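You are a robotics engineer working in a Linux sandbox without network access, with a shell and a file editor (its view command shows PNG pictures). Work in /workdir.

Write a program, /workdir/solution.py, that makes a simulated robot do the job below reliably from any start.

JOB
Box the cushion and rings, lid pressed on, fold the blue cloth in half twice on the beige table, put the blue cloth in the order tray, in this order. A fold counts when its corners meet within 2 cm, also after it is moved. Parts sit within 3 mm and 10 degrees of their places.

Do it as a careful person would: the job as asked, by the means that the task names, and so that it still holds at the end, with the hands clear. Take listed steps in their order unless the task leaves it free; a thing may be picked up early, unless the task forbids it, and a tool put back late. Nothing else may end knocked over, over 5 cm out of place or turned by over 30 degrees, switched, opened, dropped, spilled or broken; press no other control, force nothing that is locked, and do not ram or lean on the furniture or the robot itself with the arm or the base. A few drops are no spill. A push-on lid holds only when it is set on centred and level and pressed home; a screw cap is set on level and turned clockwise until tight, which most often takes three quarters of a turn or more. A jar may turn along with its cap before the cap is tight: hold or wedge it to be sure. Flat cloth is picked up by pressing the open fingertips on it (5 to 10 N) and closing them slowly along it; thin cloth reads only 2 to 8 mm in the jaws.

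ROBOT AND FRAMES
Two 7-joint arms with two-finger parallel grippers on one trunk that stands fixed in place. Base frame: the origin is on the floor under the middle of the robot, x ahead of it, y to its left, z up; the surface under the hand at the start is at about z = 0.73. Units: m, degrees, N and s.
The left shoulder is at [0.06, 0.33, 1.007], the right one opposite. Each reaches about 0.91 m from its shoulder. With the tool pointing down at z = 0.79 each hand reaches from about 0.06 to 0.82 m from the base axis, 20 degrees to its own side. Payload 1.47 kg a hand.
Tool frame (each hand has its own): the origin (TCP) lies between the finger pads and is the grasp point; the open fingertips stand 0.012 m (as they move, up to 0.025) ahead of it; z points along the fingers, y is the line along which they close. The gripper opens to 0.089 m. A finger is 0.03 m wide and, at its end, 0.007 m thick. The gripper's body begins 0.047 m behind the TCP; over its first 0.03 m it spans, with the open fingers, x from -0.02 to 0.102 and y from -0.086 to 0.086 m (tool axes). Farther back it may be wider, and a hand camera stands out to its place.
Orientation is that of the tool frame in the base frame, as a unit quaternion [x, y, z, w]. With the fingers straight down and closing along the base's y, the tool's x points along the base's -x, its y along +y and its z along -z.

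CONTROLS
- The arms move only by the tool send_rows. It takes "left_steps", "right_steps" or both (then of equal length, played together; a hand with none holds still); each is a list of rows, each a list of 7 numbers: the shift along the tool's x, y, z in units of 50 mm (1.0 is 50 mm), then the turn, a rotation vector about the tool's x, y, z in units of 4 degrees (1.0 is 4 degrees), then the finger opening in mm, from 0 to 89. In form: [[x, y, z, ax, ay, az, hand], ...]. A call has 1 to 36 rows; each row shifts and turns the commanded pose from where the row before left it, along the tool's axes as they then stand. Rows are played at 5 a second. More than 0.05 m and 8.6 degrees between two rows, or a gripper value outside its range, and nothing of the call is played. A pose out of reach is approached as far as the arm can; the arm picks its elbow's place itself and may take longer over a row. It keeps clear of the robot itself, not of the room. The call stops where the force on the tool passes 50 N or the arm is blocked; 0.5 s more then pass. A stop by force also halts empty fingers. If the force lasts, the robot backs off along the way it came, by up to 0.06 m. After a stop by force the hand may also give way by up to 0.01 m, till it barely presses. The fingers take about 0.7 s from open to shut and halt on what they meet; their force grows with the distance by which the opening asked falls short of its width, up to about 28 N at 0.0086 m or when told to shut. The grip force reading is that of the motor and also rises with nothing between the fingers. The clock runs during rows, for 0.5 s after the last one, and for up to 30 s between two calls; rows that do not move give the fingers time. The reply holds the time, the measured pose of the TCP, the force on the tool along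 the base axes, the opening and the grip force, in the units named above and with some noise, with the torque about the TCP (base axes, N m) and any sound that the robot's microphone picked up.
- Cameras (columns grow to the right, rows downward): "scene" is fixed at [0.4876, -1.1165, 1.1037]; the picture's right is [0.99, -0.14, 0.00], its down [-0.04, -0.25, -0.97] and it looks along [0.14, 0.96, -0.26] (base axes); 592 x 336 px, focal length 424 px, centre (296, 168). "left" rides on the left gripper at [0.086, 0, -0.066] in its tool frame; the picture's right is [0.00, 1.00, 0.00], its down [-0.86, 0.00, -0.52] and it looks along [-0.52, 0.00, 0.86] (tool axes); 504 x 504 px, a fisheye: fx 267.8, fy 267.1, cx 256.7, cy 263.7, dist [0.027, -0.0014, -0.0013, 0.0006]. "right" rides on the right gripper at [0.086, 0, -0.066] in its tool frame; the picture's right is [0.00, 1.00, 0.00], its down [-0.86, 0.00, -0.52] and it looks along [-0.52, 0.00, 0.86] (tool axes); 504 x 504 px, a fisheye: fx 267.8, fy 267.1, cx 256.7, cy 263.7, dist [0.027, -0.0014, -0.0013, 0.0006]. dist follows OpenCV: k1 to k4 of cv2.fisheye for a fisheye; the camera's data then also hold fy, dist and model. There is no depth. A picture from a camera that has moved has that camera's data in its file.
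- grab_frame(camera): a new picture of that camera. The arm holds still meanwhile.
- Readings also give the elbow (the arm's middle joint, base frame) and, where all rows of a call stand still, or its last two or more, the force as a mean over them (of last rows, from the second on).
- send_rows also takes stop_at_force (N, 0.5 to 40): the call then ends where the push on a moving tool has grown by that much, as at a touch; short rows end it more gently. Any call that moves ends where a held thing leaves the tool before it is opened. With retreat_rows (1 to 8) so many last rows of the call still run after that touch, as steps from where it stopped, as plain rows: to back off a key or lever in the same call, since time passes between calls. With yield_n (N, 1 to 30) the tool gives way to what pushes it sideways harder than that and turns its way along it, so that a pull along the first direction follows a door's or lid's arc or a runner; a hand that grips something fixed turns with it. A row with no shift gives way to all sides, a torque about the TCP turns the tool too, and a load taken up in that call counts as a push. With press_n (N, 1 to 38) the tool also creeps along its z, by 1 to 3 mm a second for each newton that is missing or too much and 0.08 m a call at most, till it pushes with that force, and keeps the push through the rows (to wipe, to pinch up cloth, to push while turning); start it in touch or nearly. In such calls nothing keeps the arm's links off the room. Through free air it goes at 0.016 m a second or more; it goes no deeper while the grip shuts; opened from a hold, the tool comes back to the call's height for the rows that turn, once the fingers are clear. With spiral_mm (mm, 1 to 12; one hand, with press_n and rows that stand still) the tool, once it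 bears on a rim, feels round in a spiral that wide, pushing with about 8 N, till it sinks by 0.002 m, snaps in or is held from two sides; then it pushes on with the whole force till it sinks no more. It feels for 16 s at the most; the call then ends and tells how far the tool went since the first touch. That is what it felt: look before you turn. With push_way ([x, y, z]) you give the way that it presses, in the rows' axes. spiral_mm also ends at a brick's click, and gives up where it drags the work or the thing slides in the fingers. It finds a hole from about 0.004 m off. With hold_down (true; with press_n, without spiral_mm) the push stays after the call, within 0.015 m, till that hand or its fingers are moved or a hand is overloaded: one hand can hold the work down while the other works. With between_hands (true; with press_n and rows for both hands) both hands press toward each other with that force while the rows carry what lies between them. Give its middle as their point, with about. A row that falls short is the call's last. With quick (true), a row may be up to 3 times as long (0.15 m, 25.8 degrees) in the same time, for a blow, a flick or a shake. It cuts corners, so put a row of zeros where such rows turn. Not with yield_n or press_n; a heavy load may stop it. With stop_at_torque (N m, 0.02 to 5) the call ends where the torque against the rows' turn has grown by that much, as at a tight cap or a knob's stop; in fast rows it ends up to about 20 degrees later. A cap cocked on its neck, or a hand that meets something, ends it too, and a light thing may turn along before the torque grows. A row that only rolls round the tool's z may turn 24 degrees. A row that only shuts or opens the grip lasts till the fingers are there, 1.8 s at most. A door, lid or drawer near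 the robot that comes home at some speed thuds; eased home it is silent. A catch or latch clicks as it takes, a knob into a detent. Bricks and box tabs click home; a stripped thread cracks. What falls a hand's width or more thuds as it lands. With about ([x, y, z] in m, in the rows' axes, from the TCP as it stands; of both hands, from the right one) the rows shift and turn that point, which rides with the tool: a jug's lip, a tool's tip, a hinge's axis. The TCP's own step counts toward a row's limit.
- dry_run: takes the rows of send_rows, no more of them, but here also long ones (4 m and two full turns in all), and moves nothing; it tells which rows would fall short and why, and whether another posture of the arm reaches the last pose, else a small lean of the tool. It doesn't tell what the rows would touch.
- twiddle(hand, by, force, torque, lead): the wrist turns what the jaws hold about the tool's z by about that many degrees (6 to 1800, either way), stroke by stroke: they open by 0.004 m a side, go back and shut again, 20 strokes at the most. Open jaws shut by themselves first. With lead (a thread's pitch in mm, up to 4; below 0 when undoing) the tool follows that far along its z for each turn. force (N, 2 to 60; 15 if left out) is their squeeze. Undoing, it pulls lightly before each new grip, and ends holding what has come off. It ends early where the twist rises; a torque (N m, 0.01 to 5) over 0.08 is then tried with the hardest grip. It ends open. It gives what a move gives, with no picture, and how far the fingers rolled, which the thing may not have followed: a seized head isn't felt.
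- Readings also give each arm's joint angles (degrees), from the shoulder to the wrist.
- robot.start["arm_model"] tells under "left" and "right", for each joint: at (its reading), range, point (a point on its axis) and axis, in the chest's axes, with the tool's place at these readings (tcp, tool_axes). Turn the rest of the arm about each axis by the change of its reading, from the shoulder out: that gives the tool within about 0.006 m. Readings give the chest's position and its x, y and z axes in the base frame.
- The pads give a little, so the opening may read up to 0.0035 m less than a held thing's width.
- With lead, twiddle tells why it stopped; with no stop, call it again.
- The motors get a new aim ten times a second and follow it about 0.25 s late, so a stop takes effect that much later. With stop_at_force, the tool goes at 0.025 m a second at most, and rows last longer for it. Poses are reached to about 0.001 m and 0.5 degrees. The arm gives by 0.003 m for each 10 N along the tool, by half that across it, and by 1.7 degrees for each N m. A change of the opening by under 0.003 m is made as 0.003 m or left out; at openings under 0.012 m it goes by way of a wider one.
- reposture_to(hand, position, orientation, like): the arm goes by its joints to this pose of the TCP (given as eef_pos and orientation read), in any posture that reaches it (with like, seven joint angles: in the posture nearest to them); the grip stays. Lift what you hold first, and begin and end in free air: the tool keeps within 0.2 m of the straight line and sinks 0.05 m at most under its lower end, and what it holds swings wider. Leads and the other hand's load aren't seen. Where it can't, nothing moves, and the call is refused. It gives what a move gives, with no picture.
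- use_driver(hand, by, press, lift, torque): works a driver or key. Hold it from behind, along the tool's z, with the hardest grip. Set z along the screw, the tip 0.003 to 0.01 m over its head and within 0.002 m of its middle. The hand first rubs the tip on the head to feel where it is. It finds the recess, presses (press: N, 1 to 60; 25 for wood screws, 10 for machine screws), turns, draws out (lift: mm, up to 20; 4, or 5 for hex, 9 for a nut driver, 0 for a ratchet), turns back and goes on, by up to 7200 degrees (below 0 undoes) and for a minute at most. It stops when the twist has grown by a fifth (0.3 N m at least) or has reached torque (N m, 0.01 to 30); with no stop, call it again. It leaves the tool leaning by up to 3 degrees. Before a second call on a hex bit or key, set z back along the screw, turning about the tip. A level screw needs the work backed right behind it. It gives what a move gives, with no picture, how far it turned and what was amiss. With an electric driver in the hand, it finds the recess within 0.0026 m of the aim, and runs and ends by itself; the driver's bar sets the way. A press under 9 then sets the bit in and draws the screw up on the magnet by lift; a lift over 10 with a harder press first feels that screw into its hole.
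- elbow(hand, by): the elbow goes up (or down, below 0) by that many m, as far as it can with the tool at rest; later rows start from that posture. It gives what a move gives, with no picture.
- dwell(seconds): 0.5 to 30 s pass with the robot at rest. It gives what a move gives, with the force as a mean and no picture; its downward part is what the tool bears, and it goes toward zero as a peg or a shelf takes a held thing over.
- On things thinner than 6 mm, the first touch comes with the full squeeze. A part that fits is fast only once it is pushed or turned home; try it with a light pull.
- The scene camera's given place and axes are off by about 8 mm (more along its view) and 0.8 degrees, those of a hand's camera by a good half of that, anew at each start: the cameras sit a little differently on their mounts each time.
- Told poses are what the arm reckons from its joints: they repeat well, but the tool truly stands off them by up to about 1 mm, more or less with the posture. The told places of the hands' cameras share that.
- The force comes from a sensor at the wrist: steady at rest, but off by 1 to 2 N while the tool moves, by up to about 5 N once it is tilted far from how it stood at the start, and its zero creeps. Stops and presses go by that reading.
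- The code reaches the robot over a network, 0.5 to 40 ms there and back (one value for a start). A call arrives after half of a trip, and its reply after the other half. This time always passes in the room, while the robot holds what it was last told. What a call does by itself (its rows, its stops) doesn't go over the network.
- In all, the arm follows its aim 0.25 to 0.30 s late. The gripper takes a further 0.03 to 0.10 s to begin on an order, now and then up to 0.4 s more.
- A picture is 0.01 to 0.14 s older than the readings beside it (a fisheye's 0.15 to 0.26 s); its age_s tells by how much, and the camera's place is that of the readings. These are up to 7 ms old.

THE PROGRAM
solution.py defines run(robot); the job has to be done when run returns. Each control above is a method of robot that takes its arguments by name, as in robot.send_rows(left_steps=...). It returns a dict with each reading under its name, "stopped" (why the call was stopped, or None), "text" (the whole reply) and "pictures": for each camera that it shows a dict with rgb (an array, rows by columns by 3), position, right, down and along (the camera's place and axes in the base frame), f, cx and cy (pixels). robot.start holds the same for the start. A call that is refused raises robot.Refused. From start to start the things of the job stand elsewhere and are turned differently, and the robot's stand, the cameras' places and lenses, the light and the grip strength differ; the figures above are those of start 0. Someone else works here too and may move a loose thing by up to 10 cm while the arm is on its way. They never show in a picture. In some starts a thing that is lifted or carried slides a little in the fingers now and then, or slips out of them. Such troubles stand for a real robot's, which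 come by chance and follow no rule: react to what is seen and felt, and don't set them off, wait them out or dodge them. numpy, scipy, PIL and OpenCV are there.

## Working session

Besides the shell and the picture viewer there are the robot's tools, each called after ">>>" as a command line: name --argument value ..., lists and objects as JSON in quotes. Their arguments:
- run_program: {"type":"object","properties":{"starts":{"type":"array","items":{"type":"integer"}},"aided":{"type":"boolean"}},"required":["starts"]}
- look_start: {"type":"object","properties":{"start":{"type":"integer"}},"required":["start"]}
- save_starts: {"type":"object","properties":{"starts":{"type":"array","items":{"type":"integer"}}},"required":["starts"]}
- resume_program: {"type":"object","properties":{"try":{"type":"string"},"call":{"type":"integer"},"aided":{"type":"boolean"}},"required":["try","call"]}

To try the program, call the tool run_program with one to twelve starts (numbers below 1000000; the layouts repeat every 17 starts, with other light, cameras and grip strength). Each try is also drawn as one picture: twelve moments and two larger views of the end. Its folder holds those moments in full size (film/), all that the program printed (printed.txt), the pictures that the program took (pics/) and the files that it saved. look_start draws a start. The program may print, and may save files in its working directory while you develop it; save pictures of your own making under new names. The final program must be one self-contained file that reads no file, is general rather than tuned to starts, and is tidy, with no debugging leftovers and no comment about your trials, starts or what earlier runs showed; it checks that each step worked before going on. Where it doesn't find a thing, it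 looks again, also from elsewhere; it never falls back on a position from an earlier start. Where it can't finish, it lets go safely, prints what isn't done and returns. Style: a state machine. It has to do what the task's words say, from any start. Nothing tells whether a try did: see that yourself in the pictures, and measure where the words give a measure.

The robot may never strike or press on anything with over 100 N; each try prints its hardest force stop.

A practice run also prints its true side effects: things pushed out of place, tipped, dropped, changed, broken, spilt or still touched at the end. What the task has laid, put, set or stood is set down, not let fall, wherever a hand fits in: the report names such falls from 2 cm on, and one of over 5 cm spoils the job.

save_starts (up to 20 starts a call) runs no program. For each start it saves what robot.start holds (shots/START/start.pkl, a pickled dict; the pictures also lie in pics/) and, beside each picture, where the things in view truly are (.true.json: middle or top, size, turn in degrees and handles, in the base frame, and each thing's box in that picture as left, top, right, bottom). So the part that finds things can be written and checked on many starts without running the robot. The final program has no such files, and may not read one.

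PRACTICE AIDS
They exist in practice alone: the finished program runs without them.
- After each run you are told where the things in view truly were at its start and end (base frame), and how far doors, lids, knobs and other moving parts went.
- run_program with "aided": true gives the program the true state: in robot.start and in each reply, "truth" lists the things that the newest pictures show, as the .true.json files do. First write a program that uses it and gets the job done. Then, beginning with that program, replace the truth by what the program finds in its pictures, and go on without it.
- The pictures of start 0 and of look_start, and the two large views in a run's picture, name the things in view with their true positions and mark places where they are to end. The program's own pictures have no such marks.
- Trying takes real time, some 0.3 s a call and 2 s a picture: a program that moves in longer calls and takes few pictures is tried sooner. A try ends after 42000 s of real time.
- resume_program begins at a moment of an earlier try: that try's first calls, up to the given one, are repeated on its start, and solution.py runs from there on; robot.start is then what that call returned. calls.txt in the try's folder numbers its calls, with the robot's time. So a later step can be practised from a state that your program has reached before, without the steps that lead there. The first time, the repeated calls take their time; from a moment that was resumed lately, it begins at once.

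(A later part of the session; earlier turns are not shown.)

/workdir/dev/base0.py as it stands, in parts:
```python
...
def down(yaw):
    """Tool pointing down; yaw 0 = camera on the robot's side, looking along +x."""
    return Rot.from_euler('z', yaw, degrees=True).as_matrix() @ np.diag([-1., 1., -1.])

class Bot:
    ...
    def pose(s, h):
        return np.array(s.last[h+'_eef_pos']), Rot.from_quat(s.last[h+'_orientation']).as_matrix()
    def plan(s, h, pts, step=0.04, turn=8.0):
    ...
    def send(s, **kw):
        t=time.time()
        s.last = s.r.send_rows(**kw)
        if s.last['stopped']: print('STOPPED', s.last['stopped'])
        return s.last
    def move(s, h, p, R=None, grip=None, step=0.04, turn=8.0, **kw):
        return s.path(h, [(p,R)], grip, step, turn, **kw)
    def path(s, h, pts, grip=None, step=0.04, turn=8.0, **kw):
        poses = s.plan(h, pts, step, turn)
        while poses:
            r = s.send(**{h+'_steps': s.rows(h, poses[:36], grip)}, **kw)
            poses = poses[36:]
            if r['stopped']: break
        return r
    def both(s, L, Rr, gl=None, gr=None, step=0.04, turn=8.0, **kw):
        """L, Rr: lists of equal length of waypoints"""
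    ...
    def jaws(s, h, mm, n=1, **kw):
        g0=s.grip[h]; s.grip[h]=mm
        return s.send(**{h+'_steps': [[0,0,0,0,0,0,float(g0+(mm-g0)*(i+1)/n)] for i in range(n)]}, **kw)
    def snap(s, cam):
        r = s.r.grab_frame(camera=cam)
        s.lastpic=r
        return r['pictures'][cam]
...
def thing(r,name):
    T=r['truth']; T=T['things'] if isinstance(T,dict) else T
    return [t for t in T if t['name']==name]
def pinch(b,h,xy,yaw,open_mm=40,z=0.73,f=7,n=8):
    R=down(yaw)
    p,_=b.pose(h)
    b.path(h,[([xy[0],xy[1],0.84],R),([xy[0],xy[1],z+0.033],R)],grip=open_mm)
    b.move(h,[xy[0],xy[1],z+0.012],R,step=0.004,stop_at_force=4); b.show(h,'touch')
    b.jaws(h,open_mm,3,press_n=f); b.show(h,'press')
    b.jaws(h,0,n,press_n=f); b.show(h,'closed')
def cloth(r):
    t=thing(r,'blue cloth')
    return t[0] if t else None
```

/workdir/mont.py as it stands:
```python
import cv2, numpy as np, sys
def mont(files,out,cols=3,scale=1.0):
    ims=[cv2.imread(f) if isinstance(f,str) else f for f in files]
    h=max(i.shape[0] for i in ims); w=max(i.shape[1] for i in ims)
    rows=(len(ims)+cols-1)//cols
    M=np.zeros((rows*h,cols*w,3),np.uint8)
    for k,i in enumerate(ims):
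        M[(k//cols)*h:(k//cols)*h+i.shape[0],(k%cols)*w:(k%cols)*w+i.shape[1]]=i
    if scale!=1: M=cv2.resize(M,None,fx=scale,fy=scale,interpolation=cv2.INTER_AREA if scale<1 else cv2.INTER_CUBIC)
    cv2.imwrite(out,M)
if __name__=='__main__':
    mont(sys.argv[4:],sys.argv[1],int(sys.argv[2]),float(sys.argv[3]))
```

View /workdir/v/a.png

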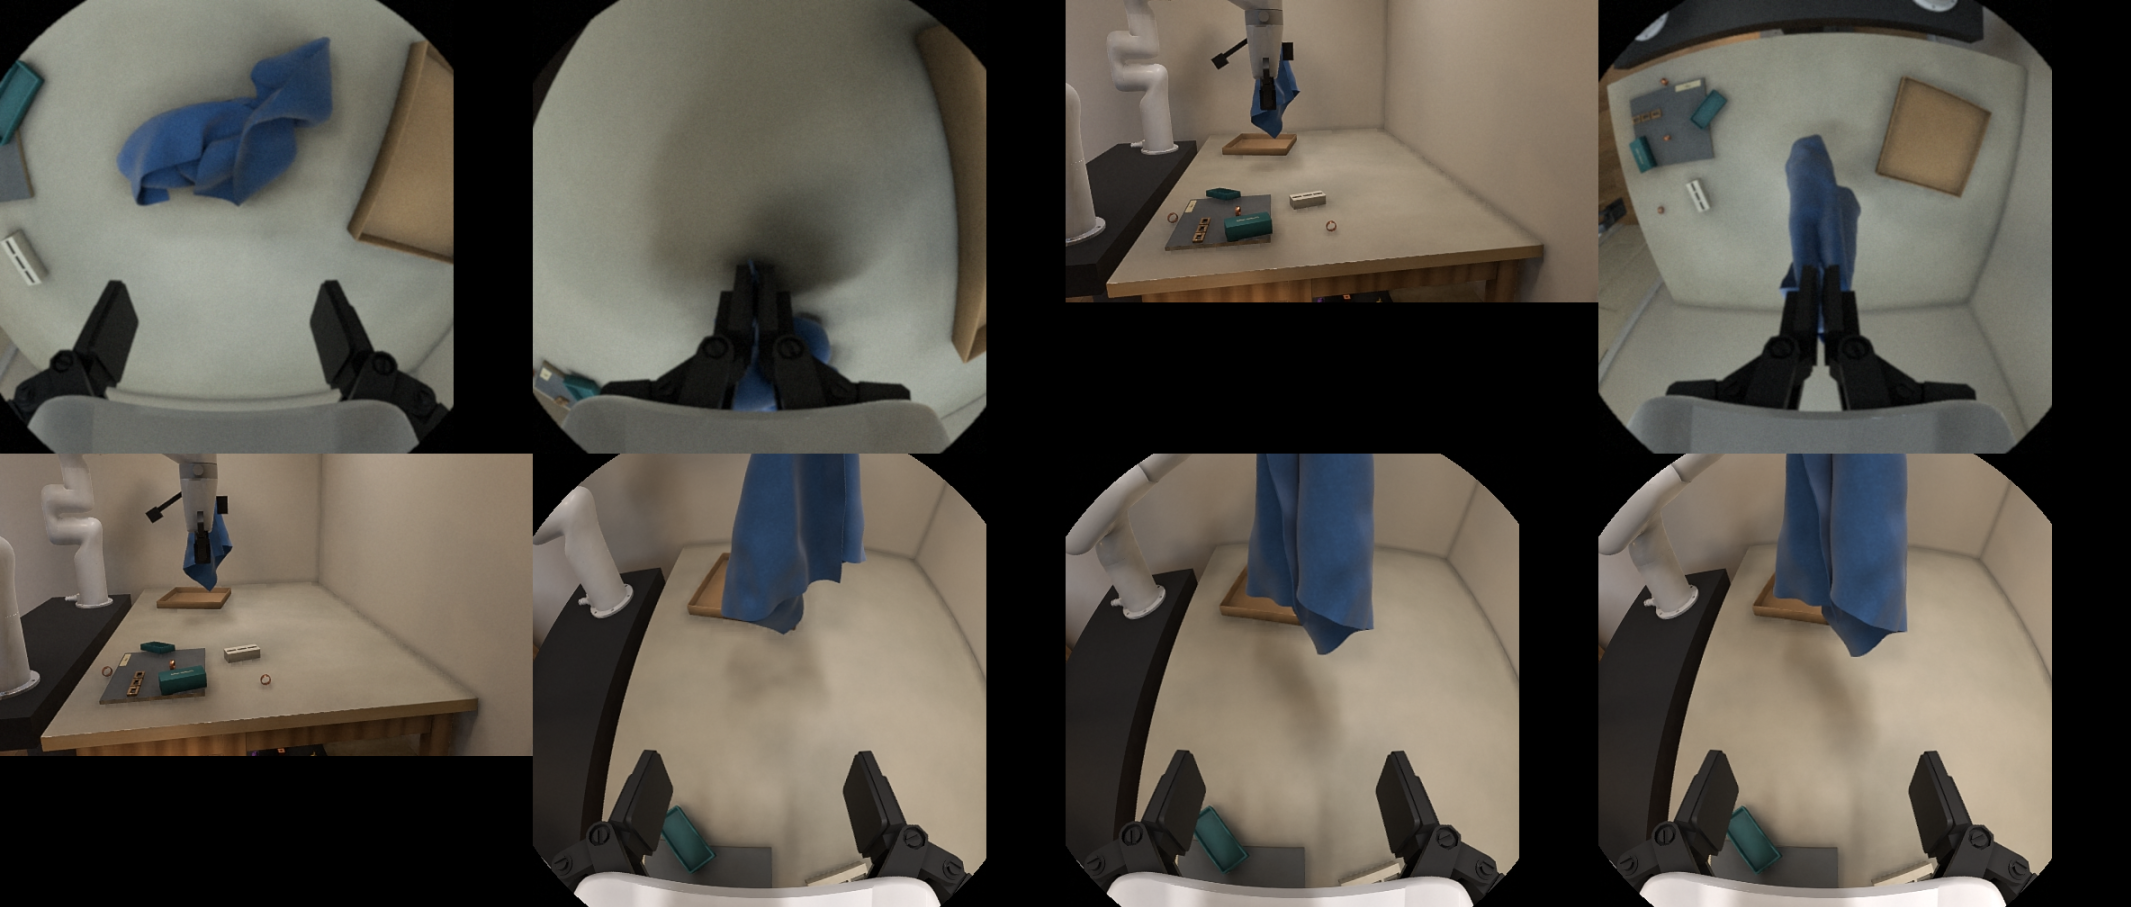

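```bash
cd /workdir; cat >> dev/base0.py <<'E'
def project(c,P):
    M=np.stack([c['right'],c['down'],c['along']]); X=(np.asarray(P)-c['position'])@M.T
    if 'dist' in c:
        r=np.hypot(X[...,0],X[...,1])+1e-12; th=np.arctan2(r,X[...,2]); k=c['dist']; t2=th*th
        s=th*(1+t2*(k[0]+t2*(k[1]+t2*(k[2]+t2*k[3]))))/r
        return np.stack([c['cx']+c['f']*s*X[...,0],c['cy']+c['fy']*s*X[...,1]],-1)
    return np.stack([c['cx']+c['f']*X[...,0]/X[...,2],c['cy']+c['f']*X[...,1]/X[...,2]],-1)
def ortho(c,cen,half=0.28,res=0.001,z=0.732):
    n=int(2*half/res); a=(np.arange(n)-n/2)*res
    P=np.stack(np.broadcast_arrays(cen[0]+a[:,None],cen[1]+a[None,:],z),-1)
    uv=project(c,P).astype(np.float32)
    return cv2.remap(c['rgb'],uv[...,0],uv[...,1],cv2.INTER_LINEAR)
NS=[0]
def top(b,h,cen,tag='',z=1.0,pos=None):
    b.move(h,[cen[0]+0.04,cen[1],z] if pos is None else pos,down(0)); pic=b.snap(h); c=cloth(b.lastpic)
    im=ortho(pic,cen)[...,::-1].copy()
    if c:
        for i,q in enumerate(c['own_corners']):
            u=(int((q[1]-cen[1])*1000+280),int((q[0]-cen[0])*1000+280)); cv2.circle(im,u,3,(0,0,255),-1); cv2.putText(im,str(i),(u[0]+4,u[1]),0,0.5,(0,255,255),1)
        C=np.array(c['own_corners'])
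        print(tag,c['own_corners'],c['lies_open'],c['top_z'],np.linalg.norm(C-np.roll(C,1,0),axis=1).round(3))
    cv2.putText(im,tag,(5,15),0,0.6,(0,255,255),1)
    cv2.imwrite(f'top{NS[0]:02d}.png',im); NS[0]+=1
    return c
def yawof(d): return np.degrees(np.arctan2(d[1],d[0]))
def wrap(a,lo): return (a-lo)%180+lo
E
cat > dev/e3.py <<'E'
def run(robot):
    b=Bot(robot)
    c=cloth(robot.start); C=np.array(c['own_corners']); m=np.array(c['centre'])
    tray=thing(robot.start,'order tray')[0]; board=thing(robot.start,'grey work board')[0]
    yc=(tray.get('top',tray.get('centre'))[1]+board['centre'][1])/2
    cen=(0.45,yc)
    b.move('right',[0.4,-0.35,1.0],down(0))
    d=(m-C[2])[:2]; d/=np.linalg.norm(d)
    g=C[2][:2]+0.025*d
    pinch(b,'left',g,wrap(yawof(d),-150))
    b.path('left',[([g[0],g[1],0.85],None),([0.56,yc-0.08,1.2],down(-30))]); robot.dwell(seconds=1.5)
    b.path('left',[([0.56,yc-0.08,1.14],None),([0.30,yc+0.1,0.80],None),([0.28,yc+0.11,0.765],None)],step=0.02)
    b.jaws('left',30,3); b.move('left',b.pose('left')[0]+[0,0,0.1])
    c=top(b,'left',cen,'dragged'); C=np.array(c['own_corners']); m=np.array(c['centre'])
    G={}
    for h,i in (('left',2),('right',0)):
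        d=(m-C[i])[:2]; d/=np.linalg.norm(d)
        g=C[i][:2]+0.025*d; G[h]=g
        pinch(b,h,g,wrap(yawof(d),-170))
    b.both([([*G['left'],0.85],None),([0.55,yc+0.15,1.05],down(-90))],[([*G['right'],0.85],None),([0.55,yc-0.15,1.05],down(-270))])
    for k in range(8):
        s=0.16+0.006*k
        b.both([([0.55,yc+s,1.05],None)],[([0.55,yc-s,1.05],None)]); print(2*s,b.last['left_contact_force'],b.last['right_contact_force'],b.last['left_grip_width'],b.last['right_grip_width'])
        if abs(b.last['left_contact_force'][1]-b.last['right_contact_force'][1])>6: break
    print(cloth(robot.grab_frame(camera='scene')))
    s-=0.008
    b.both([([0.55,yc+s,0.96],None),([0.38,yc+s,0.77],None)],[([0.55,yc-s,0.96],None),([0.38,yc-s,0.77],None)],step=0.02)
    b.jaws('left',30,3);b.jaws('right',30,3)
    b.both([([0.38,yc+s,0.9],None)],[([0.38,yc-s,0.9],None)]); b.move('right',[0.4,-0.35,1.0],down(-180))
    c=top(b,'left',cen,'diag')
E
cat dev/base0.py dev/e3.py > solution.py
```

```text
(no output)
```

>>> run_program --starts '[4,10]' --aided true

```text
start 4: the program ran to its end; ended at 73 s after 37 calls; force stops 0; side effects: none; picture: runs/004_start4/film.png
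truly, at the start (base frame, m): ring box middle [0.303, -0.178, 0.744], turned -107.0 degrees; ring cushion middle [0.372, -0.375, 0.742], turned -14.0 degrees; copper ring middle [0.448, -0.226, 0.75], turned 115.0 degrees; copper ring middle [0.416, -0.264, 0.75], turned -111.0 degrees; copper ring middle [0.483, -0.142, 0.75], turned 137.0 degrees; ring box lid middle [0.623, -0.088, 0.745], turned -115.0 degrees; blue cloth middle [0.454, 0.107, 0.745], its own corners [[0.505, 0.022, 0.731], [0.441, 0.1, 0.731], [0.36, 0.228, 0.731], [0.521, 0.087, 0.731]], 26% lying open; beige table top [0.646, 0.152, 0.73], turned 90.0 degrees; order tray top [0.432, 0.491, 0.734], turned -107.0 degrees; grey work board middle [0.416, -0.198, 0.737], turned -90.0 degrees; order tray middle [0.432, 0.491, 0.744], turned -107.0 degrees
truly, at the end (base frame, m): ring box middle [0.303, -0.178, 0.744], turned -107.0 degrees; ring cushion middle [0.372, -0.375, 0.742], turned -14.0 degrees; copper ring middle [0.448, -0.226, 0.75], turned 115.0 degrees; copper ring middle [0.416, -0.264, 0.75], turned -111.0 degrees; copper ring middle [0.483, -0.142, 0.75], turned 137.0 degrees; ring box lid middle [0.623, -0.088, 0.745], turned -115.0 degrees; blue cloth middle [0.531, -0.059, 0.752], its own corners [[0.617, 0.041, 0.732], [0.537, -0.113, 0.731], [0.562, 0.01, 0.733], [0.571, -0.085, 0.731]], 20% lying open; beige table top [0.646, 0.152, 0.73], turned 90.0 degrees; order tray top [0.432, 0.491, 0.734], turned -107.0 degrees; grey work board middle [0.416, -0.198, 0.737], turned -90.0 degrees; order tray middle [0.432, 0.491, 0.744], turned -107.0 degrees
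STOPPED stopped in row 4 (left hand): the force on the tool changed by as much as was asked; the commanded pose now lies on the row's line, as far along as the tool got
touch t 5.4 [0.3761, 0.2079, 0.7559] F [0.2, 0.0, 0.8] M [0.0, 0.02, 0.0] w 0.0395 0.2
press t 6.5 [0.3776, 0.208, 0.7551] F [-0.2, 1.1, 7.3] M [0.16, -0.14, 0.01] w 0.0399 1.3
closed t 13.6 [0.3763, 0.2075, 0.7561] F [-0.6, 1.4, 8.2] M [-0.01, -0.06, 0.0] w 0.0049 4.2
dragged [[0.587, 0.04, 0.731], [0.466, 0.186, 0.734], [0.255, 0.268, 0.735], [0.445, 0.144, 0.731]] 0.54 0.753 [0.176 0.19  0.226 0.227]
STOPPED stopped in row 4 (left hand): the force on the tool changed by as much as was asked; the commanded pose now lies on the row's line, as far along as the tool got
touch t 34.4 [0.2768, 0.2541, 0.7556] F [0.5, -0.1, 1.3] M [0.04, 0.05, 0.0] w 0.0395 0.1
press t 35.5 [0.277, 0.2548, 0.7552] F [1.1, -0.3, 5.7] M [0.06, -0.06, -0.02] w 0.0395 0.7
closed t 43.3 [0.2769, 0.2543, 0.7559] F [0.2, 0.4, 10.5] M [-0.04, -0.03, -0.01] w 0.0034 3.3
STOPPED stopped in row 4 (right hand): the force on the tool changed by as much as was asked; the commanded pose now lies on the row's line, as far along as the tool got
touch t 48.2 [0.5676, 0.0553, 0.7563] F [-0.4, 0.0, 0.8] M [0.0, -0.05, 0.01] w 0.0403 0.2
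press t 49.3 [0.568, 0.0554, 0.7558] F [-1.3, -1.0, 7.5] M [-0.13, -0.02, -0.01] w 0.0407 0.9
closed t 53.2 [0.5684, 0.0551, 0.7563] F [-1.4, -1.0, 7.3] M [0.0, -0.02, 0.01] w 0.0023 28.0
0.32 [0.3, 0.4, 0.0] [-0.1, 0.2, 0.0] 0.0023 0.0023
0.332 [0.1, -0.3, -0.7] [0.1, 0.2, -0.5] 0.0023 0.0023
0.34400000000000003 [-0.2, -0.3, 0.1] [-0.1, 0.2, 0.0] 0.0023 0.0023
0.356 [0.2, -0.1, 0.0] [-0.1, 0.2, -0.4] 0.0023 0.0023
0.368 [0.5, 0.0, -0.6] [-0.1, 0.1, -0.4] 0.0023 0.0023
0.38 [0.0, -0.7, 0.2] [-0.3, 0.4, -0.2] 0.0023 0.0023
0.392 [-0.2, -0.6, 0.2] [-0.2, 0.6, -0.4] 0.0023 0.0023
0.404 [0.4, -1.0, -0.1] [-0.4, 1.1, -0.4] 0.0023 0.0023
{'name': 'blue cloth', 'centre': [0.5, 0.083, 0.944], 'corners': [[0.446, 0.307, 0.966], [0.53, -0.054, 1.022], [0.595, -0.017, 1.026], [0.446, 0.307, 0.966]], 'top_z': 1.033, 'own_corners': [[0.595, -0.006, 1.022], [0.492, 0.083, 0.8], [0.446, 0.307, 0.966], [0.503, 0.041, 0.826]], 'lies_open': 0.12}
diag [[0.617, 0.041, 0.732], [0.537, -0.113, 0.731], [0.562, 0.01, 0.733], [0.571, -0.085, 0.731]] 0.2 0.796 [0.134 0.174 0.126 0.095]

start 10: the program ran to its end; ended at 69 s after 36 calls; force stops 0; side effects: none; picture: runs/004_start10/film.png
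truly, at the start (base frame, m): ring box middle [0.318, -0.051, 0.744], turned 85.0 degrees; ring cushion middle [0.414, -0.12, 0.751], turned 57.0 degrees; copper ring middle [0.338, -0.242, 0.75], turned -15.0 degrees; copper ring middle [0.256, -0.358, 0.741], turned 74.0 degrees; copper ring middle [0.516, -0.136, 0.741], turned 127.0 degrees; ring box lid middle [0.455, -0.275, 0.754], turned 4.0 degrees; blue cloth middle [0.398, 0.106, 0.747], its own corners [[0.469, 0.035, 0.731], [0.389, 0.109, 0.731], [0.284, 0.161, 0.731], [0.457, 0.086, 0.732]], 24% lying open; beige table top [0.596, 0.152, 0.73], turned 90.0 degrees; order tray top [0.383, 0.49, 0.734], turned -94.0 degrees; grey work board middle [0.361, -0.2, 0.737], turned -93.0 degrees; order tray middle [0.383, 0.49, 0.744], turned -94.0 degrees
truly, at the end (base frame, m): ring box middle [0.318, -0.051, 0.744], turned 85.0 degrees; ring cushion middle [0.414, -0.12, 0.751], turned 57.0 degrees; copper ring middle [0.338, -0.242, 0.75], turned -15.0 degrees; copper ring middle [0.256, -0.358, 0.741], turned 74.0 degrees; ring box lid middle [0.455, -0.275, 0.754], turned 4.0 degrees; blue cloth middle [0.525, -0.042, 0.754], its own corners [[0.588, 0.03, 0.731], [0.508, 0.007, 0.731], [0.501, -0.058, 0.733], [0.433, -0.071, 0.733]], 18% lying open; beige table top [0.596, 0.152, 0.73], turned 90.0 degrees; order tray top [0.383, 0.49, 0.734], turned -94.0 degrees; grey work board middle [0.361, -0.2, 0.737], turned -93.0 degrees; order tray middle [0.383, 0.49, 0.744], turned -94.0 degrees
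STOPPED stopped in row 4 (left hand): the force on the tool changed by as much as was asked; the commanded pose now lies on the row's line, as far along as the tool got
touch t 5.4 [0.3063, 0.1503, 0.7557] F [0.1, 0.4, 1.3] M [-0.02, 0.0, 0.0] w 0.0399 0.4
press t 6.5 [0.3071, 0.15, 0.7553] F [-0.6, 0.9, 6.2] M [0.13, -0.02, 0.01] w 0.0403 0.4
closed t 10.2 [0.3075, 0.1494, 0.7561] F [-1.0, 1.8, 10.5] M [0.04, 0.1, 0.02] w 0.002 27.8
dragged [[0.554, 0.018, 0.731], [0.438, 0.177, 0.732], [0.281, 0.285, 0.731], [0.435, 0.185, 0.731]] 0.48 0.766 [0.205 0.197 0.191 0.184]
STOPPED stopped in row 4 (left hand): the force on the tool changed by as much as was asked; the commanded pose now lies on the row's line, as far along as the tool got
touch t 31.3 [0.3004, 0.2684, 0.7557] F [0.0, 0.2, 1.8] M [-0.05, 0.07, -0.01] w 0.0399 0.6
press t 32.4 [0.3004, 0.2683, 0.7555] F [-0.9, 1.0, 6.4] M [-0.08, 0.07, -0.02] w 0.0403 0.9
closed t 36.1 [0.3005, 0.2683, 0.7561] F [0.5, -0.1, 5.8] M [-0.08, 0.02, 0.01] w 0.0026 28.7
STOPPED stopped in row 4 (right hand): the force on the tool changed by as much as was asked; the commanded pose now lies on the row's line, as far along as the tool got
touch t 41.0 [0.5384, 0.0375, 0.7566] F [0.0, -0.1, 1.4] M [0.06, 0.01, 0.0] w 0.0403 0.1
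press t 42.1 [0.5389, 0.0379, 0.7562] F [-0.6, -0.5, 6.2] M [0.0, 0.02, 0.01] w 0.0403 0.0
closed t 50.5 [0.5403, 0.0385, 0.7569] F [1.0, 0.1, 6.4] M [0.03, -0.04, -0.01] w 0.0023 28.2
0.32 [0.0, 0.1, -0.4] [0.1, 0.1, 0.2] 0.0026 0.0023
0.332 [0.1, -0.1, -0.3] [-0.3, 0.3, 0.2] 0.0026 0.0023
0.34400000000000003 [0.6, -0.3, -0.7] [-0.1, 0.6, -0.5] 0.0026 0.0023
0.356 [0.6, -0.6, -0.5] [-0.4, 0.9, -0.5] 0.0026 0.0023
0.368 [0.4, -1.4, 0.2] [0.0, 1.5, -0.3] 0.0026 0.0023
0.38 [0.7, -1.6, 0.1] [-0.9, 2.6, -0.8] 0.0026 0.0023
0.392 [1.1, -2.8, -0.1] [-0.7, 3.3, -0.8] 0.0026 0.0023
{'name': 'blue cloth', 'centre': [0.501, 0.084, 0.945], 'corners': [[0.447, 0.305, 0.966], [0.52, -0.046, 1.025], [0.587, -0.005, 0.964], [0.447, 0.305, 0.966]], 'top_z': 1.031, 'own_corners': [[0.588, 0.029, 1.001], [0.489, 0.078, 0.8], [0.449, 0.302, 0.955], [0.516, 0.043, 0.838]], 'lies_open': 0.12}
diag [[0.588, 0.03, 0.731], [0.508, 0.007, 0.731], [0.501, -0.058, 0.733], [0.433, -0.071, 0.733]] 0.18 0.809 [0.185 0.083 0.065 0.069]
```

```bash
cd /workdir; python3 mont.py v/a.png 3 1 runs/004_start4/top00.png runs/004_start10/top00.png runs/004_start4/top01.png $(ls runs/004_start*/pics/*scene.png | grep -v 000_)
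```

```text
(no output)
```

View /workdir/v/a.png

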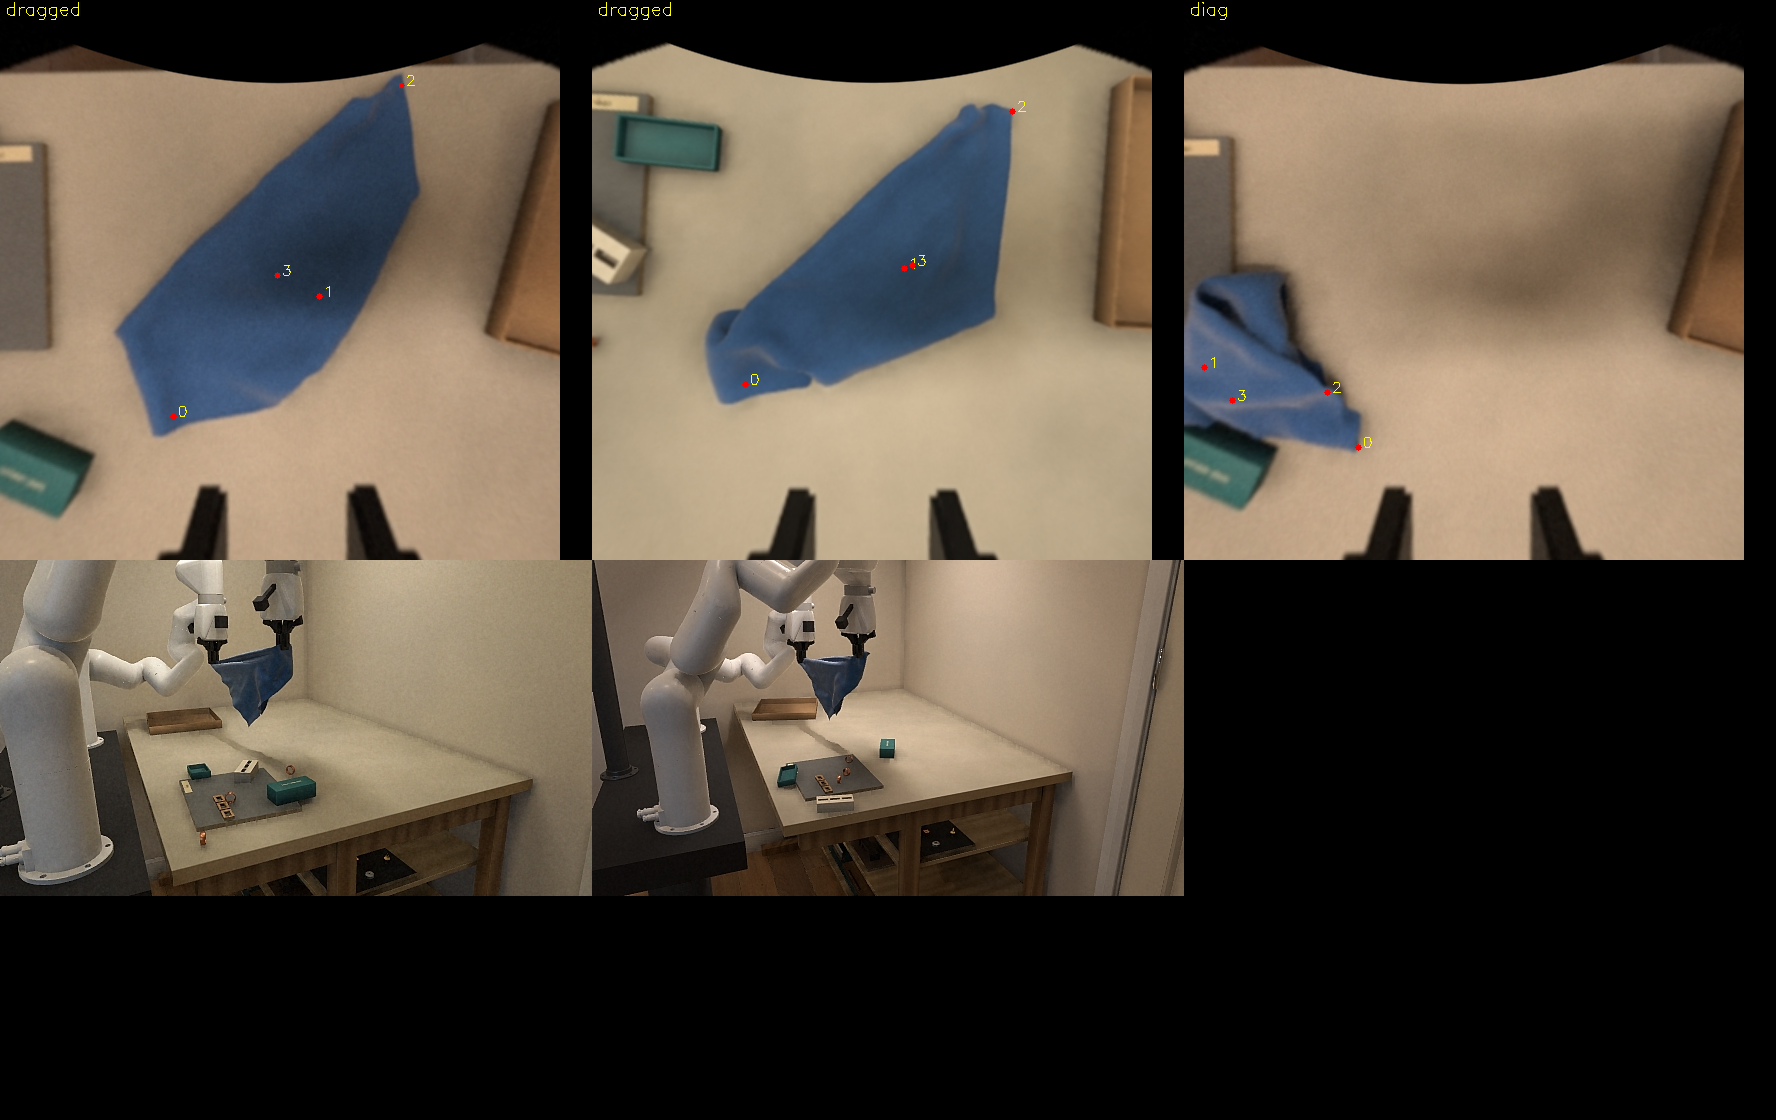

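```bash
cd /workdir; grep -c STOP runs/002_start0/printed.txt; cat runs/004_start10/calls.txt | tr '\n' ';'
cat > dev/e4.py <<'E'
def run(robot):
    b=Bot(robot)
    def t(r,h): print('\n'.join(l for l in r['text'].split('\n') if not any(l.startswith(k) for k in ('chest','left_' if h=='right' else 'right_',h+'_mom',h+'_gr',h+'_elb',h+'_con'))))
    t0=time.time()
    r=b.move('right',[0.45,-0.25,0.9],down(0)); t(r,'right')
    rows=b.rows('right',b.plan('right',[([0.45,-0.25,0.85],down(80))]))
    d=robot.dry_run(right_steps=rows); print(d)
    r=b.send(right_steps=rows); t(r,'right')
    r=b.send(right_steps=[[0,0,0,0,0,0,89]]); t(r,'right')
    r=b.send(right_steps=[[0,0,0,0,0,2,89]]*3); t(r,'right')
    print('real',time.time()-t0)
    r=b.move('right',[0.45,-0.25,0.9],down(-20)); t(r,'right')
    rows=b.rows('right',b.plan('right',[([0.85,-0.25,0.85],down(-20))]))
    d=robot.dry_run(right_steps=rows); print(d)
    r=b.send(right_steps=rows); t(r,'right')
    r=b.send(right_steps=[[0.5,0,0,0,0,0,89]]); t(r,'right')
    print('real',time.time()-t0)
    r=b.move('right',[0.45,-0.25,0.9],down(-20)); print(r['right_eef_pos'])
    for k in range(4):
        r=b.send(right_steps=[[0,0,0,0,0,0,89]]); print(r['time'],r['right_eef_pos'],r['right_orientation'],r['right_joint angles'])
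    for k in range(4):
        r=b.send(right_steps=[[0.004,0,0,0,0,0,89]]); print(r['time'],r['right_eef_pos'],r['right_orientation'])
    print('real',time.time()-t0)
E
cat dev/base0.py dev/e4.py > solution.py
```

```text
0
1 1.8 s send_rows;2 4.1 s send_rows;3 5.4 s send_rows;4 6.5 s send_rows;5 10.2 s send_rows;6 14.3 s send_rows;7 16.3 s dwell;8 22.8 s send_rows;9 24.5 s send_rows;10 25.7 s send_rows;11 27.6 s send_rows;12 27.6 s grab_frame;13 30.0 s send_rows;14 31.3 s send_rows;15 32.4 s send_rows;16 36.1 s send_rows;17 39.6 s send_rows;18 41.0 s send_rows;19 42.1 s send_rows;20 50.5 s send_rows;21 53.8 s send_rows;22 54.7 s send_rows;23 55.5 s send_rows;24 56.3 s send_rows;25 57.0 s send_rows;26 57.7 s send_rows;27 58.5 s send_rows;28 59.2 s send_rows;29 59.2 s grab_frame;30 59.9 s send_rows;31 61.6 s send_rows;32 63.4 s send_rows;33 64.5 s send_rows;34 66.5 s send_rows;35 68.9 s send_rows;36 68.9 s grab_frame;
```

>>> run_program --starts '[0]'

```text
start 0: the program ran to its end; ended at 19 s after 18 calls; force stops 0; side effects: none; picture: runs/005_start0/film.png
truly, at the start (base frame, m): ring box middle [0.346, -0.172, 0.746], turned 132.0 degrees; ring cushion middle [0.556, -0.238, 0.742], turned -166.0 degrees; copper ring middle [0.394, -0.297, 0.75], turned -97.0 degrees; copper ring middle [0.593, -0.387, 0.741], turned 5.0 degrees; copper ring middle [0.251, -0.288, 0.741], turned -143.0 degrees; ring box lid middle [0.422, -0.386, 0.754], turned 14.0 degrees; blue cloth middle [0.414, 0.066, 0.751], its own corners [[0.482, 0.007, 0.731], [0.414, 0.086, 0.731], [0.319, 0.152, 0.731], [0.475, 0.034, 0.736]], 18% lying open; beige table top [0.596, 0.052, 0.73], turned 90.0 degrees; order tray top [0.431, 0.35, 0.734],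 turned -103.0 degrees; grey work board middle [0.366, -0.298, 0.737], turned -90.0 degrees; order tray middle [0.431, 0.35, 0.744], turned -103.0 degrees
truly, at the end (base frame, m): ring box middle [0.346, -0.172, 0.746], turned 132.0 degrees; ring cushion middle [0.556, -0.238, 0.742], turned -166.0 degrees; copper ring middle [0.394, -0.297, 0.75], turned -97.0 degrees; copper ring middle [0.593, -0.387, 0.741], turned 5.0 degrees; copper ring middle [0.251, -0.288, 0.741], turned -143.0 degrees; ring box lid middle [0.422, -0.386, 0.754], turned 14.0 degrees; blue cloth middle [0.414, 0.066, 0.751], its own corners [[0.482, 0.007, 0.731], [0.414, 0.086, 0.731], [0.319, 0.152, 0.731], [0.475, 0.034, 0.736]], 18% lying open; beige table top [0.596, 0.052, 0.73], turned 90.0 degrees; order tray top [0.431, 0.35, 0.734], turned -103.0 degrees; grey work board middle [0.366, -0.298, 0.737], turned -90.0 degrees; order tray middle [0.431, 0.35, 0.744], turned -103.0 degrees; purple bead middle [0.574, -0.338, 0.521], turned -90.0 degrees; copper cube middle [0.636, -0.338, 0.521], turned -90.0 degrees; black work board middle [0.636, -0.243, 0.516], turned -90.0 degrees
 0.8611]
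right_orientation: [-0.519, 0.855, 0.001, 0.003]
right_mean force: [-0.03, -0.12, 0.35]
right_joint angles: [119.1, -112.4, -63.9, 133.2, -90.1, 123.6, -175.6]
right joints allow a turn about the tool's z of: [350.0, 0.0]
time: 5.5
right_eef_pos: [0.45, -0.2489, 0.8608]
right_orientation: [-0.327, 0.945, 0.0, 0.003]
right_joint angles: [114.2, -101.7, -69.2, 133.4, -84.5, 112.9, -151.5]
right joints allow a turn about the tool's z of: [330.0, -20.0]
real 3.290689468383789
time: 7.6
right_eef_pos: [0.4504, -0.2499, 0.9003]
right_orientation: [0.171, 0.985, -0.002, 0.001]
right_joint angles: [113.5, -91.1, -66.8, 130.4, -75.5, 108.4, -94.3]
right joints allow a turn about the tool's z of: [310.0, -80.0]
{'stopped': None, 'text': 'right hand would fall short: row 9, 10, 11 (row 9: joint 1 at its end (1 is at the shoulder); short by 0.006 m and 0.0 degrees; no clear posture reaches the last pose from here)', 'right hand would fall short': 'row 9, 10, 11 (row 9: joint 1 at its end (1 is at the shoulder); short by 0.006 m and 0.0 degrees; no clear posture reaches the last pose from here)', 'pictures': {}}
time: 10.2
right_eef_pos: [0.7711, -0.2506, 0.8579]
right_orientation: [0.175, 0.985, 0.001, -0.002]
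right_joint angles: [175.4, -82.2, -84.2, 21.7, -92.2, 99.4, -142.6]
right hand out of reach, approached as far as the arm can: row 9 (row 9: joint 1 at its end (1 is at the shoulder); short by 0.006 m and 0.0 degrees)
right joints allow a turn about the tool's z of: [310.0, -30.0]
time: 11.1
right_eef_pos: [0.7483, -0.2429, 0.8581]
right_orientation: [0.174, 0.985, 0.001, 0.0]
right_joint angles: [160.1, -84.6, -80.4, 49.3, -92.0, 100.8, -130.2]
right joints allow a turn about the tool's z of: [300.0, -40.0]
real 6.811487197875977
[0.4497, -0.25, 0.8997]
14.0 [0.4501, -0.2496, 0.8994] [0.174, 0.985, 0.001, -0.001] [113.3, -91.2, -67.0, 130.5, -75.4, 108.0, -94.0]
14.7 [0.4506, -0.2497, 0.8994] [0.174, 0.985, 0.001, -0.001] [113.3, -91.2, -67.0, 130.5, -75.4, 108.0, -94.0]
15.4 [0.4505, -0.2497, 0.8994] [0.174, 0.985, 0.001, -0.001] [113.3, -91.2, -67.0, 130.5, -75.4, 108.0, -94.0]
16.1 [0.4505, -0.2497, 0.8994] [0.174, 0.985, 0.001, -0.001] [113.3, -91.2, -67.0, 130.5, -75.4, 108.0, -94.0]
16.9 [0.4505, -0.2497, 0.8994] [0.174, 0.985, 0.001, -0.001]
17.6 [0.4493, -0.2485, 0.8997] [0.174, 0.985, 0.001, -0.001]
18.3 [0.4494, -0.2487, 0.8997] [0.174, 0.985, 0.001, -0.001]
19.0 [0.4494, -0.2487, 0.8997] [0.174, 0.985, 0.001, -0.001]
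real 11.38646411895752
```

```bash
cd /workdir; cat runs/005*/printed.txt | cut -c1-700 | head -40
```

```text
time: 1.1
right_eef_pos: [0.4495, -0.251, 0.8996]
right_orientation: [-0.001, 1.0, -0.001, -0.001]
right_joint angles: [79.5, -20.8, -65.3, 137.1, -23.5, 54.4, -150.1]
right joints allow a turn about the tool's z of: [340.0, -50.0]
{'stopped': None, 'text': 'right hand would fall short: row 9, 10 (row 9: joint 7 at its end (1 is at the shoulder); short by 0.005 m and 8.0 degrees; another posture of the arm reaches the last pose)', 'right hand would fall short': 'row 9, 10 (row 9: joint 7 at its end (1 is at the shoulder); short by 0.005 m and 8.0 degrees; another posture of the arm reaches the last pose)', 'pictures': {}}
time: 3.7
right_eef_pos: [0.4503, -0.2486, 0.8608]
right_orientation: [-0.52, 0.854, 0.002, 0.003]
right_joint angles: [119.1, -112.6, -63.9, 133.2, -90.2, 123.6, -175.6]
right hand out of reach, approached as far as the arm can: row 9 (row 9: joint 7 at its end (1 is at the shoulder); short by 0.005 m and 8.0 degrees)
right joints allow a turn about the tool's z of: [350.0, 0.0]
time: 4.4
right_eef_pos: [0.4503, -0.2489, 0.8611]
right_orientation: [-0.519, 0.855, 0.001, 0.003]
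right_mean force: [-0.03, -0.12, 0.35]
right_joint angles: [119.1, -112.4, -63.9, 133.2, -90.1, 123.6, -175.6]
right joints allow a turn about the tool's z of: [350.0, 0.0]
time: 5.5
right_eef_pos: [0.45, -0.2489, 0.8608]
right_orientation: [-0.327, 0.945, 0.0, 0.003]
right_joint angles: [114.2, -101.7, -69.2, 133.4, -84.5, 112.9, -151.5]
right joints allow a turn about the tool's z of: [330.0, -20.0]
real 3.290689468383789
time: 7.6
right_eef_pos: [0.4504, -0.2499, 0.9003]
right_orientation: [0.171, 0.985, -0.002, 0.001]
right_joint angles: [113.5, -91.1, -66.8, 130.4, -75.5, 108.4, -94.3]
right joints allow a turn about the tool's z of: [310.0, -80.0]
{'stopped': None, 'text': 'right hand would fall short: row 9, 10, 11 (row 9: joint 1 at its end (1 is at the shoulder); short by 0.006 m and 0.0 degrees; no clear posture reaches the last pose from here)', 'right hand would fall short': 'row 9, 10, 11 (row 9: joint 1 at its end (1 is at the shoulder); short by 0.006 m and 0.0 degrees; no clear posture reaches the last pose from here)', 'pictures': {}}
time: 10.2
right_eef_pos: [0.7711, -0.2506, 0.8579]
right_orientation: [0.175, 0.985, 0.001, -0.002]
right_joint angles: [175.4, -82.2, -84.2, 21.7, -92.2, 99.4, -142.6]
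right hand out of reach, approached as far as the arm can: row 9 (row 9: joint 1 at its end (1 is at the shoulder); short by 0.006 m and 0.0 degrees)
right joints allow a turn about the tool's z of: [310.0, -30.0]
time: 11.1
right_eef_pos: [0.7483, -0.2429, 0.8581]
right_orientation: [0.174, 0.985, 0.001, 0.0]
right_joint angles: [160.1, -84.6, -80.4, 49.3, -92.0, 100.8, -130.2]
```

```bash
cd /workdir; cat > dev/e5.py <<'E'
def run(robot):
    b=Bot(robot)
    h='right'
    def J(): return b.last[h+'_joint angles']
    b.path(h,[([0.45,-0.25,0.95],down(-90)),([0.45,-0.25,0.80],down(-180))]); print(J(),b.last['right_elbow'])
    p0,R0=b.pose(h); print(p0)
    out=[]
    for k in range(16):
        b.send(right_steps=[[0.005,0,0,0,0,0,89]]); out.append(((b.pose(h)[0]-p0)*1000).round(1).tolist())
    print(out)
    cmd=np.array([4.,0,0]); rng=np.random.default_rng(0)
    for k in range(16):
        s=[1,3,10,20][k%4]
        d=rng.normal(size=3); d*=s/np.linalg.norm(d); 
        if cmd[2]+d[2]<-10: d[2]*=-1
        cmd+=d
        b.send(right_steps=[[*(down(-180).T@d/50).tolist(),0,0,0,89]]); e1=((b.pose(h)[0]-p0)*1000-cmd).round(1)
        b.send(right_steps=[[0,0,0,0,0,0,89]]*2); e2=((b.pose(h)[0]-p0)*1000-cmd).round(1)
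        print(d.round(1),e1,e2,np.degrees(Rot.from_matrix(b.pose(h)[1]@down(-180).T).as_rotvec()).round(2))
    for p,y in (([0.25,-0.35,0.8],-180),([0.25,-0.35,0.8],-90),([0.25,-0.15,0.8],-180),([0.25,-0.15,0.8],-270),([0.64,-0.2,0.8],-270),([0.62,0.03,0.8],-180),([0.35,0.1,0.8],-180),([0.35,-0.5,0.8],-180),([0.45,-0.25,0.8],-180)):
        r=b.move(h,p,down(y)); print(p,y,r[h+'_eef_pos'],J(),r['right_elbow'],[v for k,v in r.items() if 'reach' in k])
E
cat dev/base0.py dev/e5.py > solution.py
```

```text
(no output)
```

>>> run_program --starts '[0]' --aided true

```text
start 0: the program ran to its end; ended at 70 s after 58 calls; force stops 0; side effects: none; picture: runs/006_start0/film.png
truly, at the start (base frame, m): ring box middle [0.346, -0.172, 0.746], turned 132.0 degrees; ring cushion middle [0.556, -0.238, 0.742], turned -166.0 degrees; copper ring middle [0.394, -0.297, 0.75], turned -97.0 degrees; copper ring middle [0.593, -0.387, 0.741], turned 5.0 degrees; copper ring middle [0.251, -0.288, 0.741], turned -143.0 degrees; ring box lid middle [0.422, -0.386, 0.754], turned 14.0 degrees; blue cloth middle [0.414, 0.066, 0.751], its own corners [[0.482, 0.007, 0.731], [0.414, 0.086, 0.731], [0.319, 0.152, 0.731], [0.475, 0.034, 0.736]], 18% lying open; beige table top [0.596, 0.052, 0.73], turned 90.0 degrees; order tray top [0.431, 0.35, 0.734], turned -103.0 degrees; grey work board middle [0.366, -0.298, 0.737], turned -90.0 degrees; order tray middle [0.431, 0.35, 0.744], turned -103.0 degrees
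truly, at the end (base frame, m): ring box middle [0.333, -0.116, 0.738], turned 132.0 degrees; ring cushion middle [0.556, -0.238, 0.742], turned -166.0 degrees; copper ring middle [0.394, -0.297, 0.75], turned -97.0 degrees; copper ring middle [0.593, -0.387, 0.741], turned 5.0 degrees; copper ring middle [0.251, -0.288, 0.741], turned -143.0 degrees; ring box lid middle [0.422, -0.386, 0.754], turned 14.0 degrees; blue cloth middle [0.414, 0.066, 0.751], its own corners [[0.482, 0.007, 0.731], [0.414, 0.086, 0.731], [0.319, 0.152, 0.731], [0.475, 0.034, 0.736]], 18% lying open; beige table top [0.596, 0.052, 0.73], turned 90.0 degrees; order tray top [0.431, 0.35, 0.734], turned -103.0 degrees; grey work board middle [0.366, -0.298, 0.737], turned -90.0 degrees; purple bead middle [0.574, -0.338, 0.521], turned -90.0 degrees; black work board middle [0.636, -0.243, 0.516], turned -90.0 degrees; copper cube middle [0.636, -0.338, 0.521], turned -90.0 degrees; order tray middle [0.431, 0.35, 0.744], turned -103.0 degrees
2], [1.7, 0.0, -0.2], [1.7, 0.0, -0.2], [1.7, 0.0, -0.2], [1.7, 0.0, -0.2], [3.0, 1.0, -0.1], [2.8, 0.8, -0.2], [2.9, 0.9, -0.2], [2.9, 0.9, -0.2], [2.9, 0.9, -0.2], [3.9, 0.8, -0.1]]
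[ 0.2 -0.2  1. ] [-0.4  0.9 -0.4] [-0.3  0.9 -0.3] [-0.23 -0.23 -0.  ]
[ 0.5 -2.5  1.7] [-0.5 -0.2 -0.8] [-0.5  0.1 -0.8] [-0.23 -0.23 -0.  ]
[ 7.4  5.4 -4. ] [-0.3 -0.  -0. ] [-0.1  0.4 -0.4] [-0.23 -0.23 -0.  ]
[-17.9  -8.8   0.6] [-0.4  0.5  0.1] [-0.2  0.1 -0. ] [-0.23 -0.23 -0.  ]
[-0.9 -0.1 -0.5] [-0.5  0.5 -0.7] [-0.4  0.4 -0.7] [-0.23 -0.23 -0.  ]
[-2.3 -1.7 -1. ] [-0.4  0.2 -0.4] [-0.4  0.4 -0.4] [-0.23 -0.23 -0.  ]
[ 3.6  9.2 -1.1] [-0.6  0.7 -0.7] [-0.7  0.5 -0.6] [-0.23 -0.23 -0.  ]
[17.5 -8.5  4.5] [-1.   0.2 -0.3] [-1.   0.3 -0. ] [-0.23 -0.23 -0.  ]
[ 0.8  0.1 -0.6] [-0.7  0.2 -0.8] [-0.8  0.2 -0.7] [-0.23 -0.23 -0.  ]
[-2.6 -1.3  0.6] [-0.4  1.  -0.1] [-0.4  0.9 -0.3] [-0.23 -0.23 -0.  ]
[-9.7 -2.  -1.5] [-0.3  0.8  0.1] [-0.3  0.8  0.1] [-0.23 -0.23 -0.  ]
[15.9  6.3 10.4] [-0.6  0.4 -0. ] [-0.6  0.3 -0.1] [-0.23 -0.23 -0.  ]
[-0.6 -0.1  0.8] [-0.6  0.5 -0.2] [-0.2  0.5 -0.4] [-0.23 -0.23 -0.  ]
[ 1.8 -1.5  1.8] [-0.2  0.8 -0.3] [-0.2  0.9 -0.4] [-0.23 -0.23 -0.  ]
[8.5 4.9 1.7] [-0.6 -0.2 -0.6] [-0.7  0.7 -0.4] [-0.23 -0.23 -0.  ]
[-2.5 11.8 15.9] [-0.7 -0.2 -0.2] [-0.4  0.1 -0. ] [-0.23 -0.23 -0.  ]
[0.25, -0.35, 0.8] -180 [0.2496, -0.3492, 0.7999] [18.3, -51.3, -41.2, 181.4, -41.6, 50.1, 19.2] [-0.1229, -0.427, 1.221] []
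[0.25, -0.35, 0.8] -90 [0.2507, -0.3501, 0.7999] [29.9, -59.2, -55.7, 179.3, -55.6, 60.0, -60.4] [-0.1229, -0.4861, 1.182] []
[0.25, -0.15, 0.8] -180 [0.2502, -0.1511, 0.8002] [61.0, -22.9, -22.0, 169.8, -15.5, 32.6, 53.7] [0.0441, -0.3998, 1.2959] []
[0.25, -0.15, 0.8] -270 [0.2498, -0.1492, 0.8006] [47.3, -21.8, -4.6, 170.2, -2.9, 31.5, 135.6] [0.0219, -0.3771, 1.299] []
[0.64, -0.2, 0.8] -270 [0.64, -0.2, 0.8] [26.3, 36.3, -16.5, 96.2, 13.2, 49.5, 94.4] [0.2589, -0.2479, 1.2131] []
[0.62, 0.03, 0.8] -180 [0.6196, 0.03, 0.7986] [30.7, 49.6, 3.3, 71.7, -3.2, 58.9, 34.5] [0.28, -0.196, 1.1569] []
[0.35, 0.1, 0.8] -180 [0.5235, 0.0538, 0.7992] [-11.4, 81.2, 87.3, 89.0, -81.4, 87.7, 77.3] [0.3549, -0.3361, 1.0491] ['row 3 (row 3: the arm would meet the other arm; short by 0.02 m and 0.0 degrees)']
[0.35, -0.5, 0.8] -180 [0.3522, -0.499, 0.7978] [-123.9, 88.0, 97.0, 148.1, -83.0, 92.1, 24.5] [-0.0601, -0.602, 1.0241] []
[0.45, -0.25, 0.8] -180 [0.448, -0.2508, 0.8005] [-73.3, 82.5, 94.7, 136.9, -81.5, 87.6, 63.5] [0.1931, -0.5931, 1.0499] []
```

```bash
cd /workdir; cat runs/006*/printed.txt | cut -c1-700 | head -12
```

```text
[50.9, 5.3, -38.7, 143.7, 5.7, 32.1, 7.6] [0.128, -0.2979, 1.295]
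[ 0.4495 -0.2506  0.8   ]
[[-0.2, 0.1, 0.1], [0.8, 0.1, -0.8], [0.7, 0.1, -0.3], [0.7, 0.1, -0.3], [0.7, 0.1, -0.3], [1.7, 0.0, -0.2], [1.7, 0.0, -0.2], [1.7, 0.0, -0.2], [1.7, 0.0, -0.2], [1.7, 0.0, -0.2], [3.0, 1.0, -0.1], [2.8, 0.8, -0.2], [2.9, 0.9, -0.2], [2.9, 0.9, -0.2], [2.9, 0.9, -0.2], [3.9, 0.8, -0.1]]
[ 0.2 -0.2  1. ] [-0.4  0.9 -0.4] [-0.3  0.9 -0.3] [-0.23 -0.23 -0.  ]
[ 0.5 -2.5  1.7] [-0.5 -0.2 -0.8] [-0.5  0.1 -0.8] [-0.23 -0.23 -0.  ]
[ 7.4  5.4 -4. ] [-0.3 -0.  -0. ] [-0.1  0.4 -0.4] [-0.23 -0.23 -0.  ]
[-17.9  -8.8   0.6] [-0.4  0.5  0.1] [-0.2  0.1 -0. ] [-0.23 -0.23 -0.  ]
[-0.9 -0.1 -0.5] [-0.5  0.5 -0.7] [-0.4  0.4 -0.7] [-0.23 -0.23 -0.  ]
[-2.3 -1.7 -1. ] [-0.4  0.2 -0.4] [-0.4  0.4 -0.4] [-0.23 -0.23 -0.  ]
[ 3.6  9.2 -1.1] [-0.6  0.7 -0.7] [-0.7  0.5 -0.6] [-0.23 -0.23 -0.  ]
[17.5 -8.5  4.5] [-1.   0.2 -0.3] [-1.   0.3 -0. ] [-0.23 -0.23 -0.  ]
[ 0.8  0.1 -0.6] [-0.7  0.2 -0.8] [-0.8  0.2 -0.7] [-0.23 -0.23 -0.  ]
```

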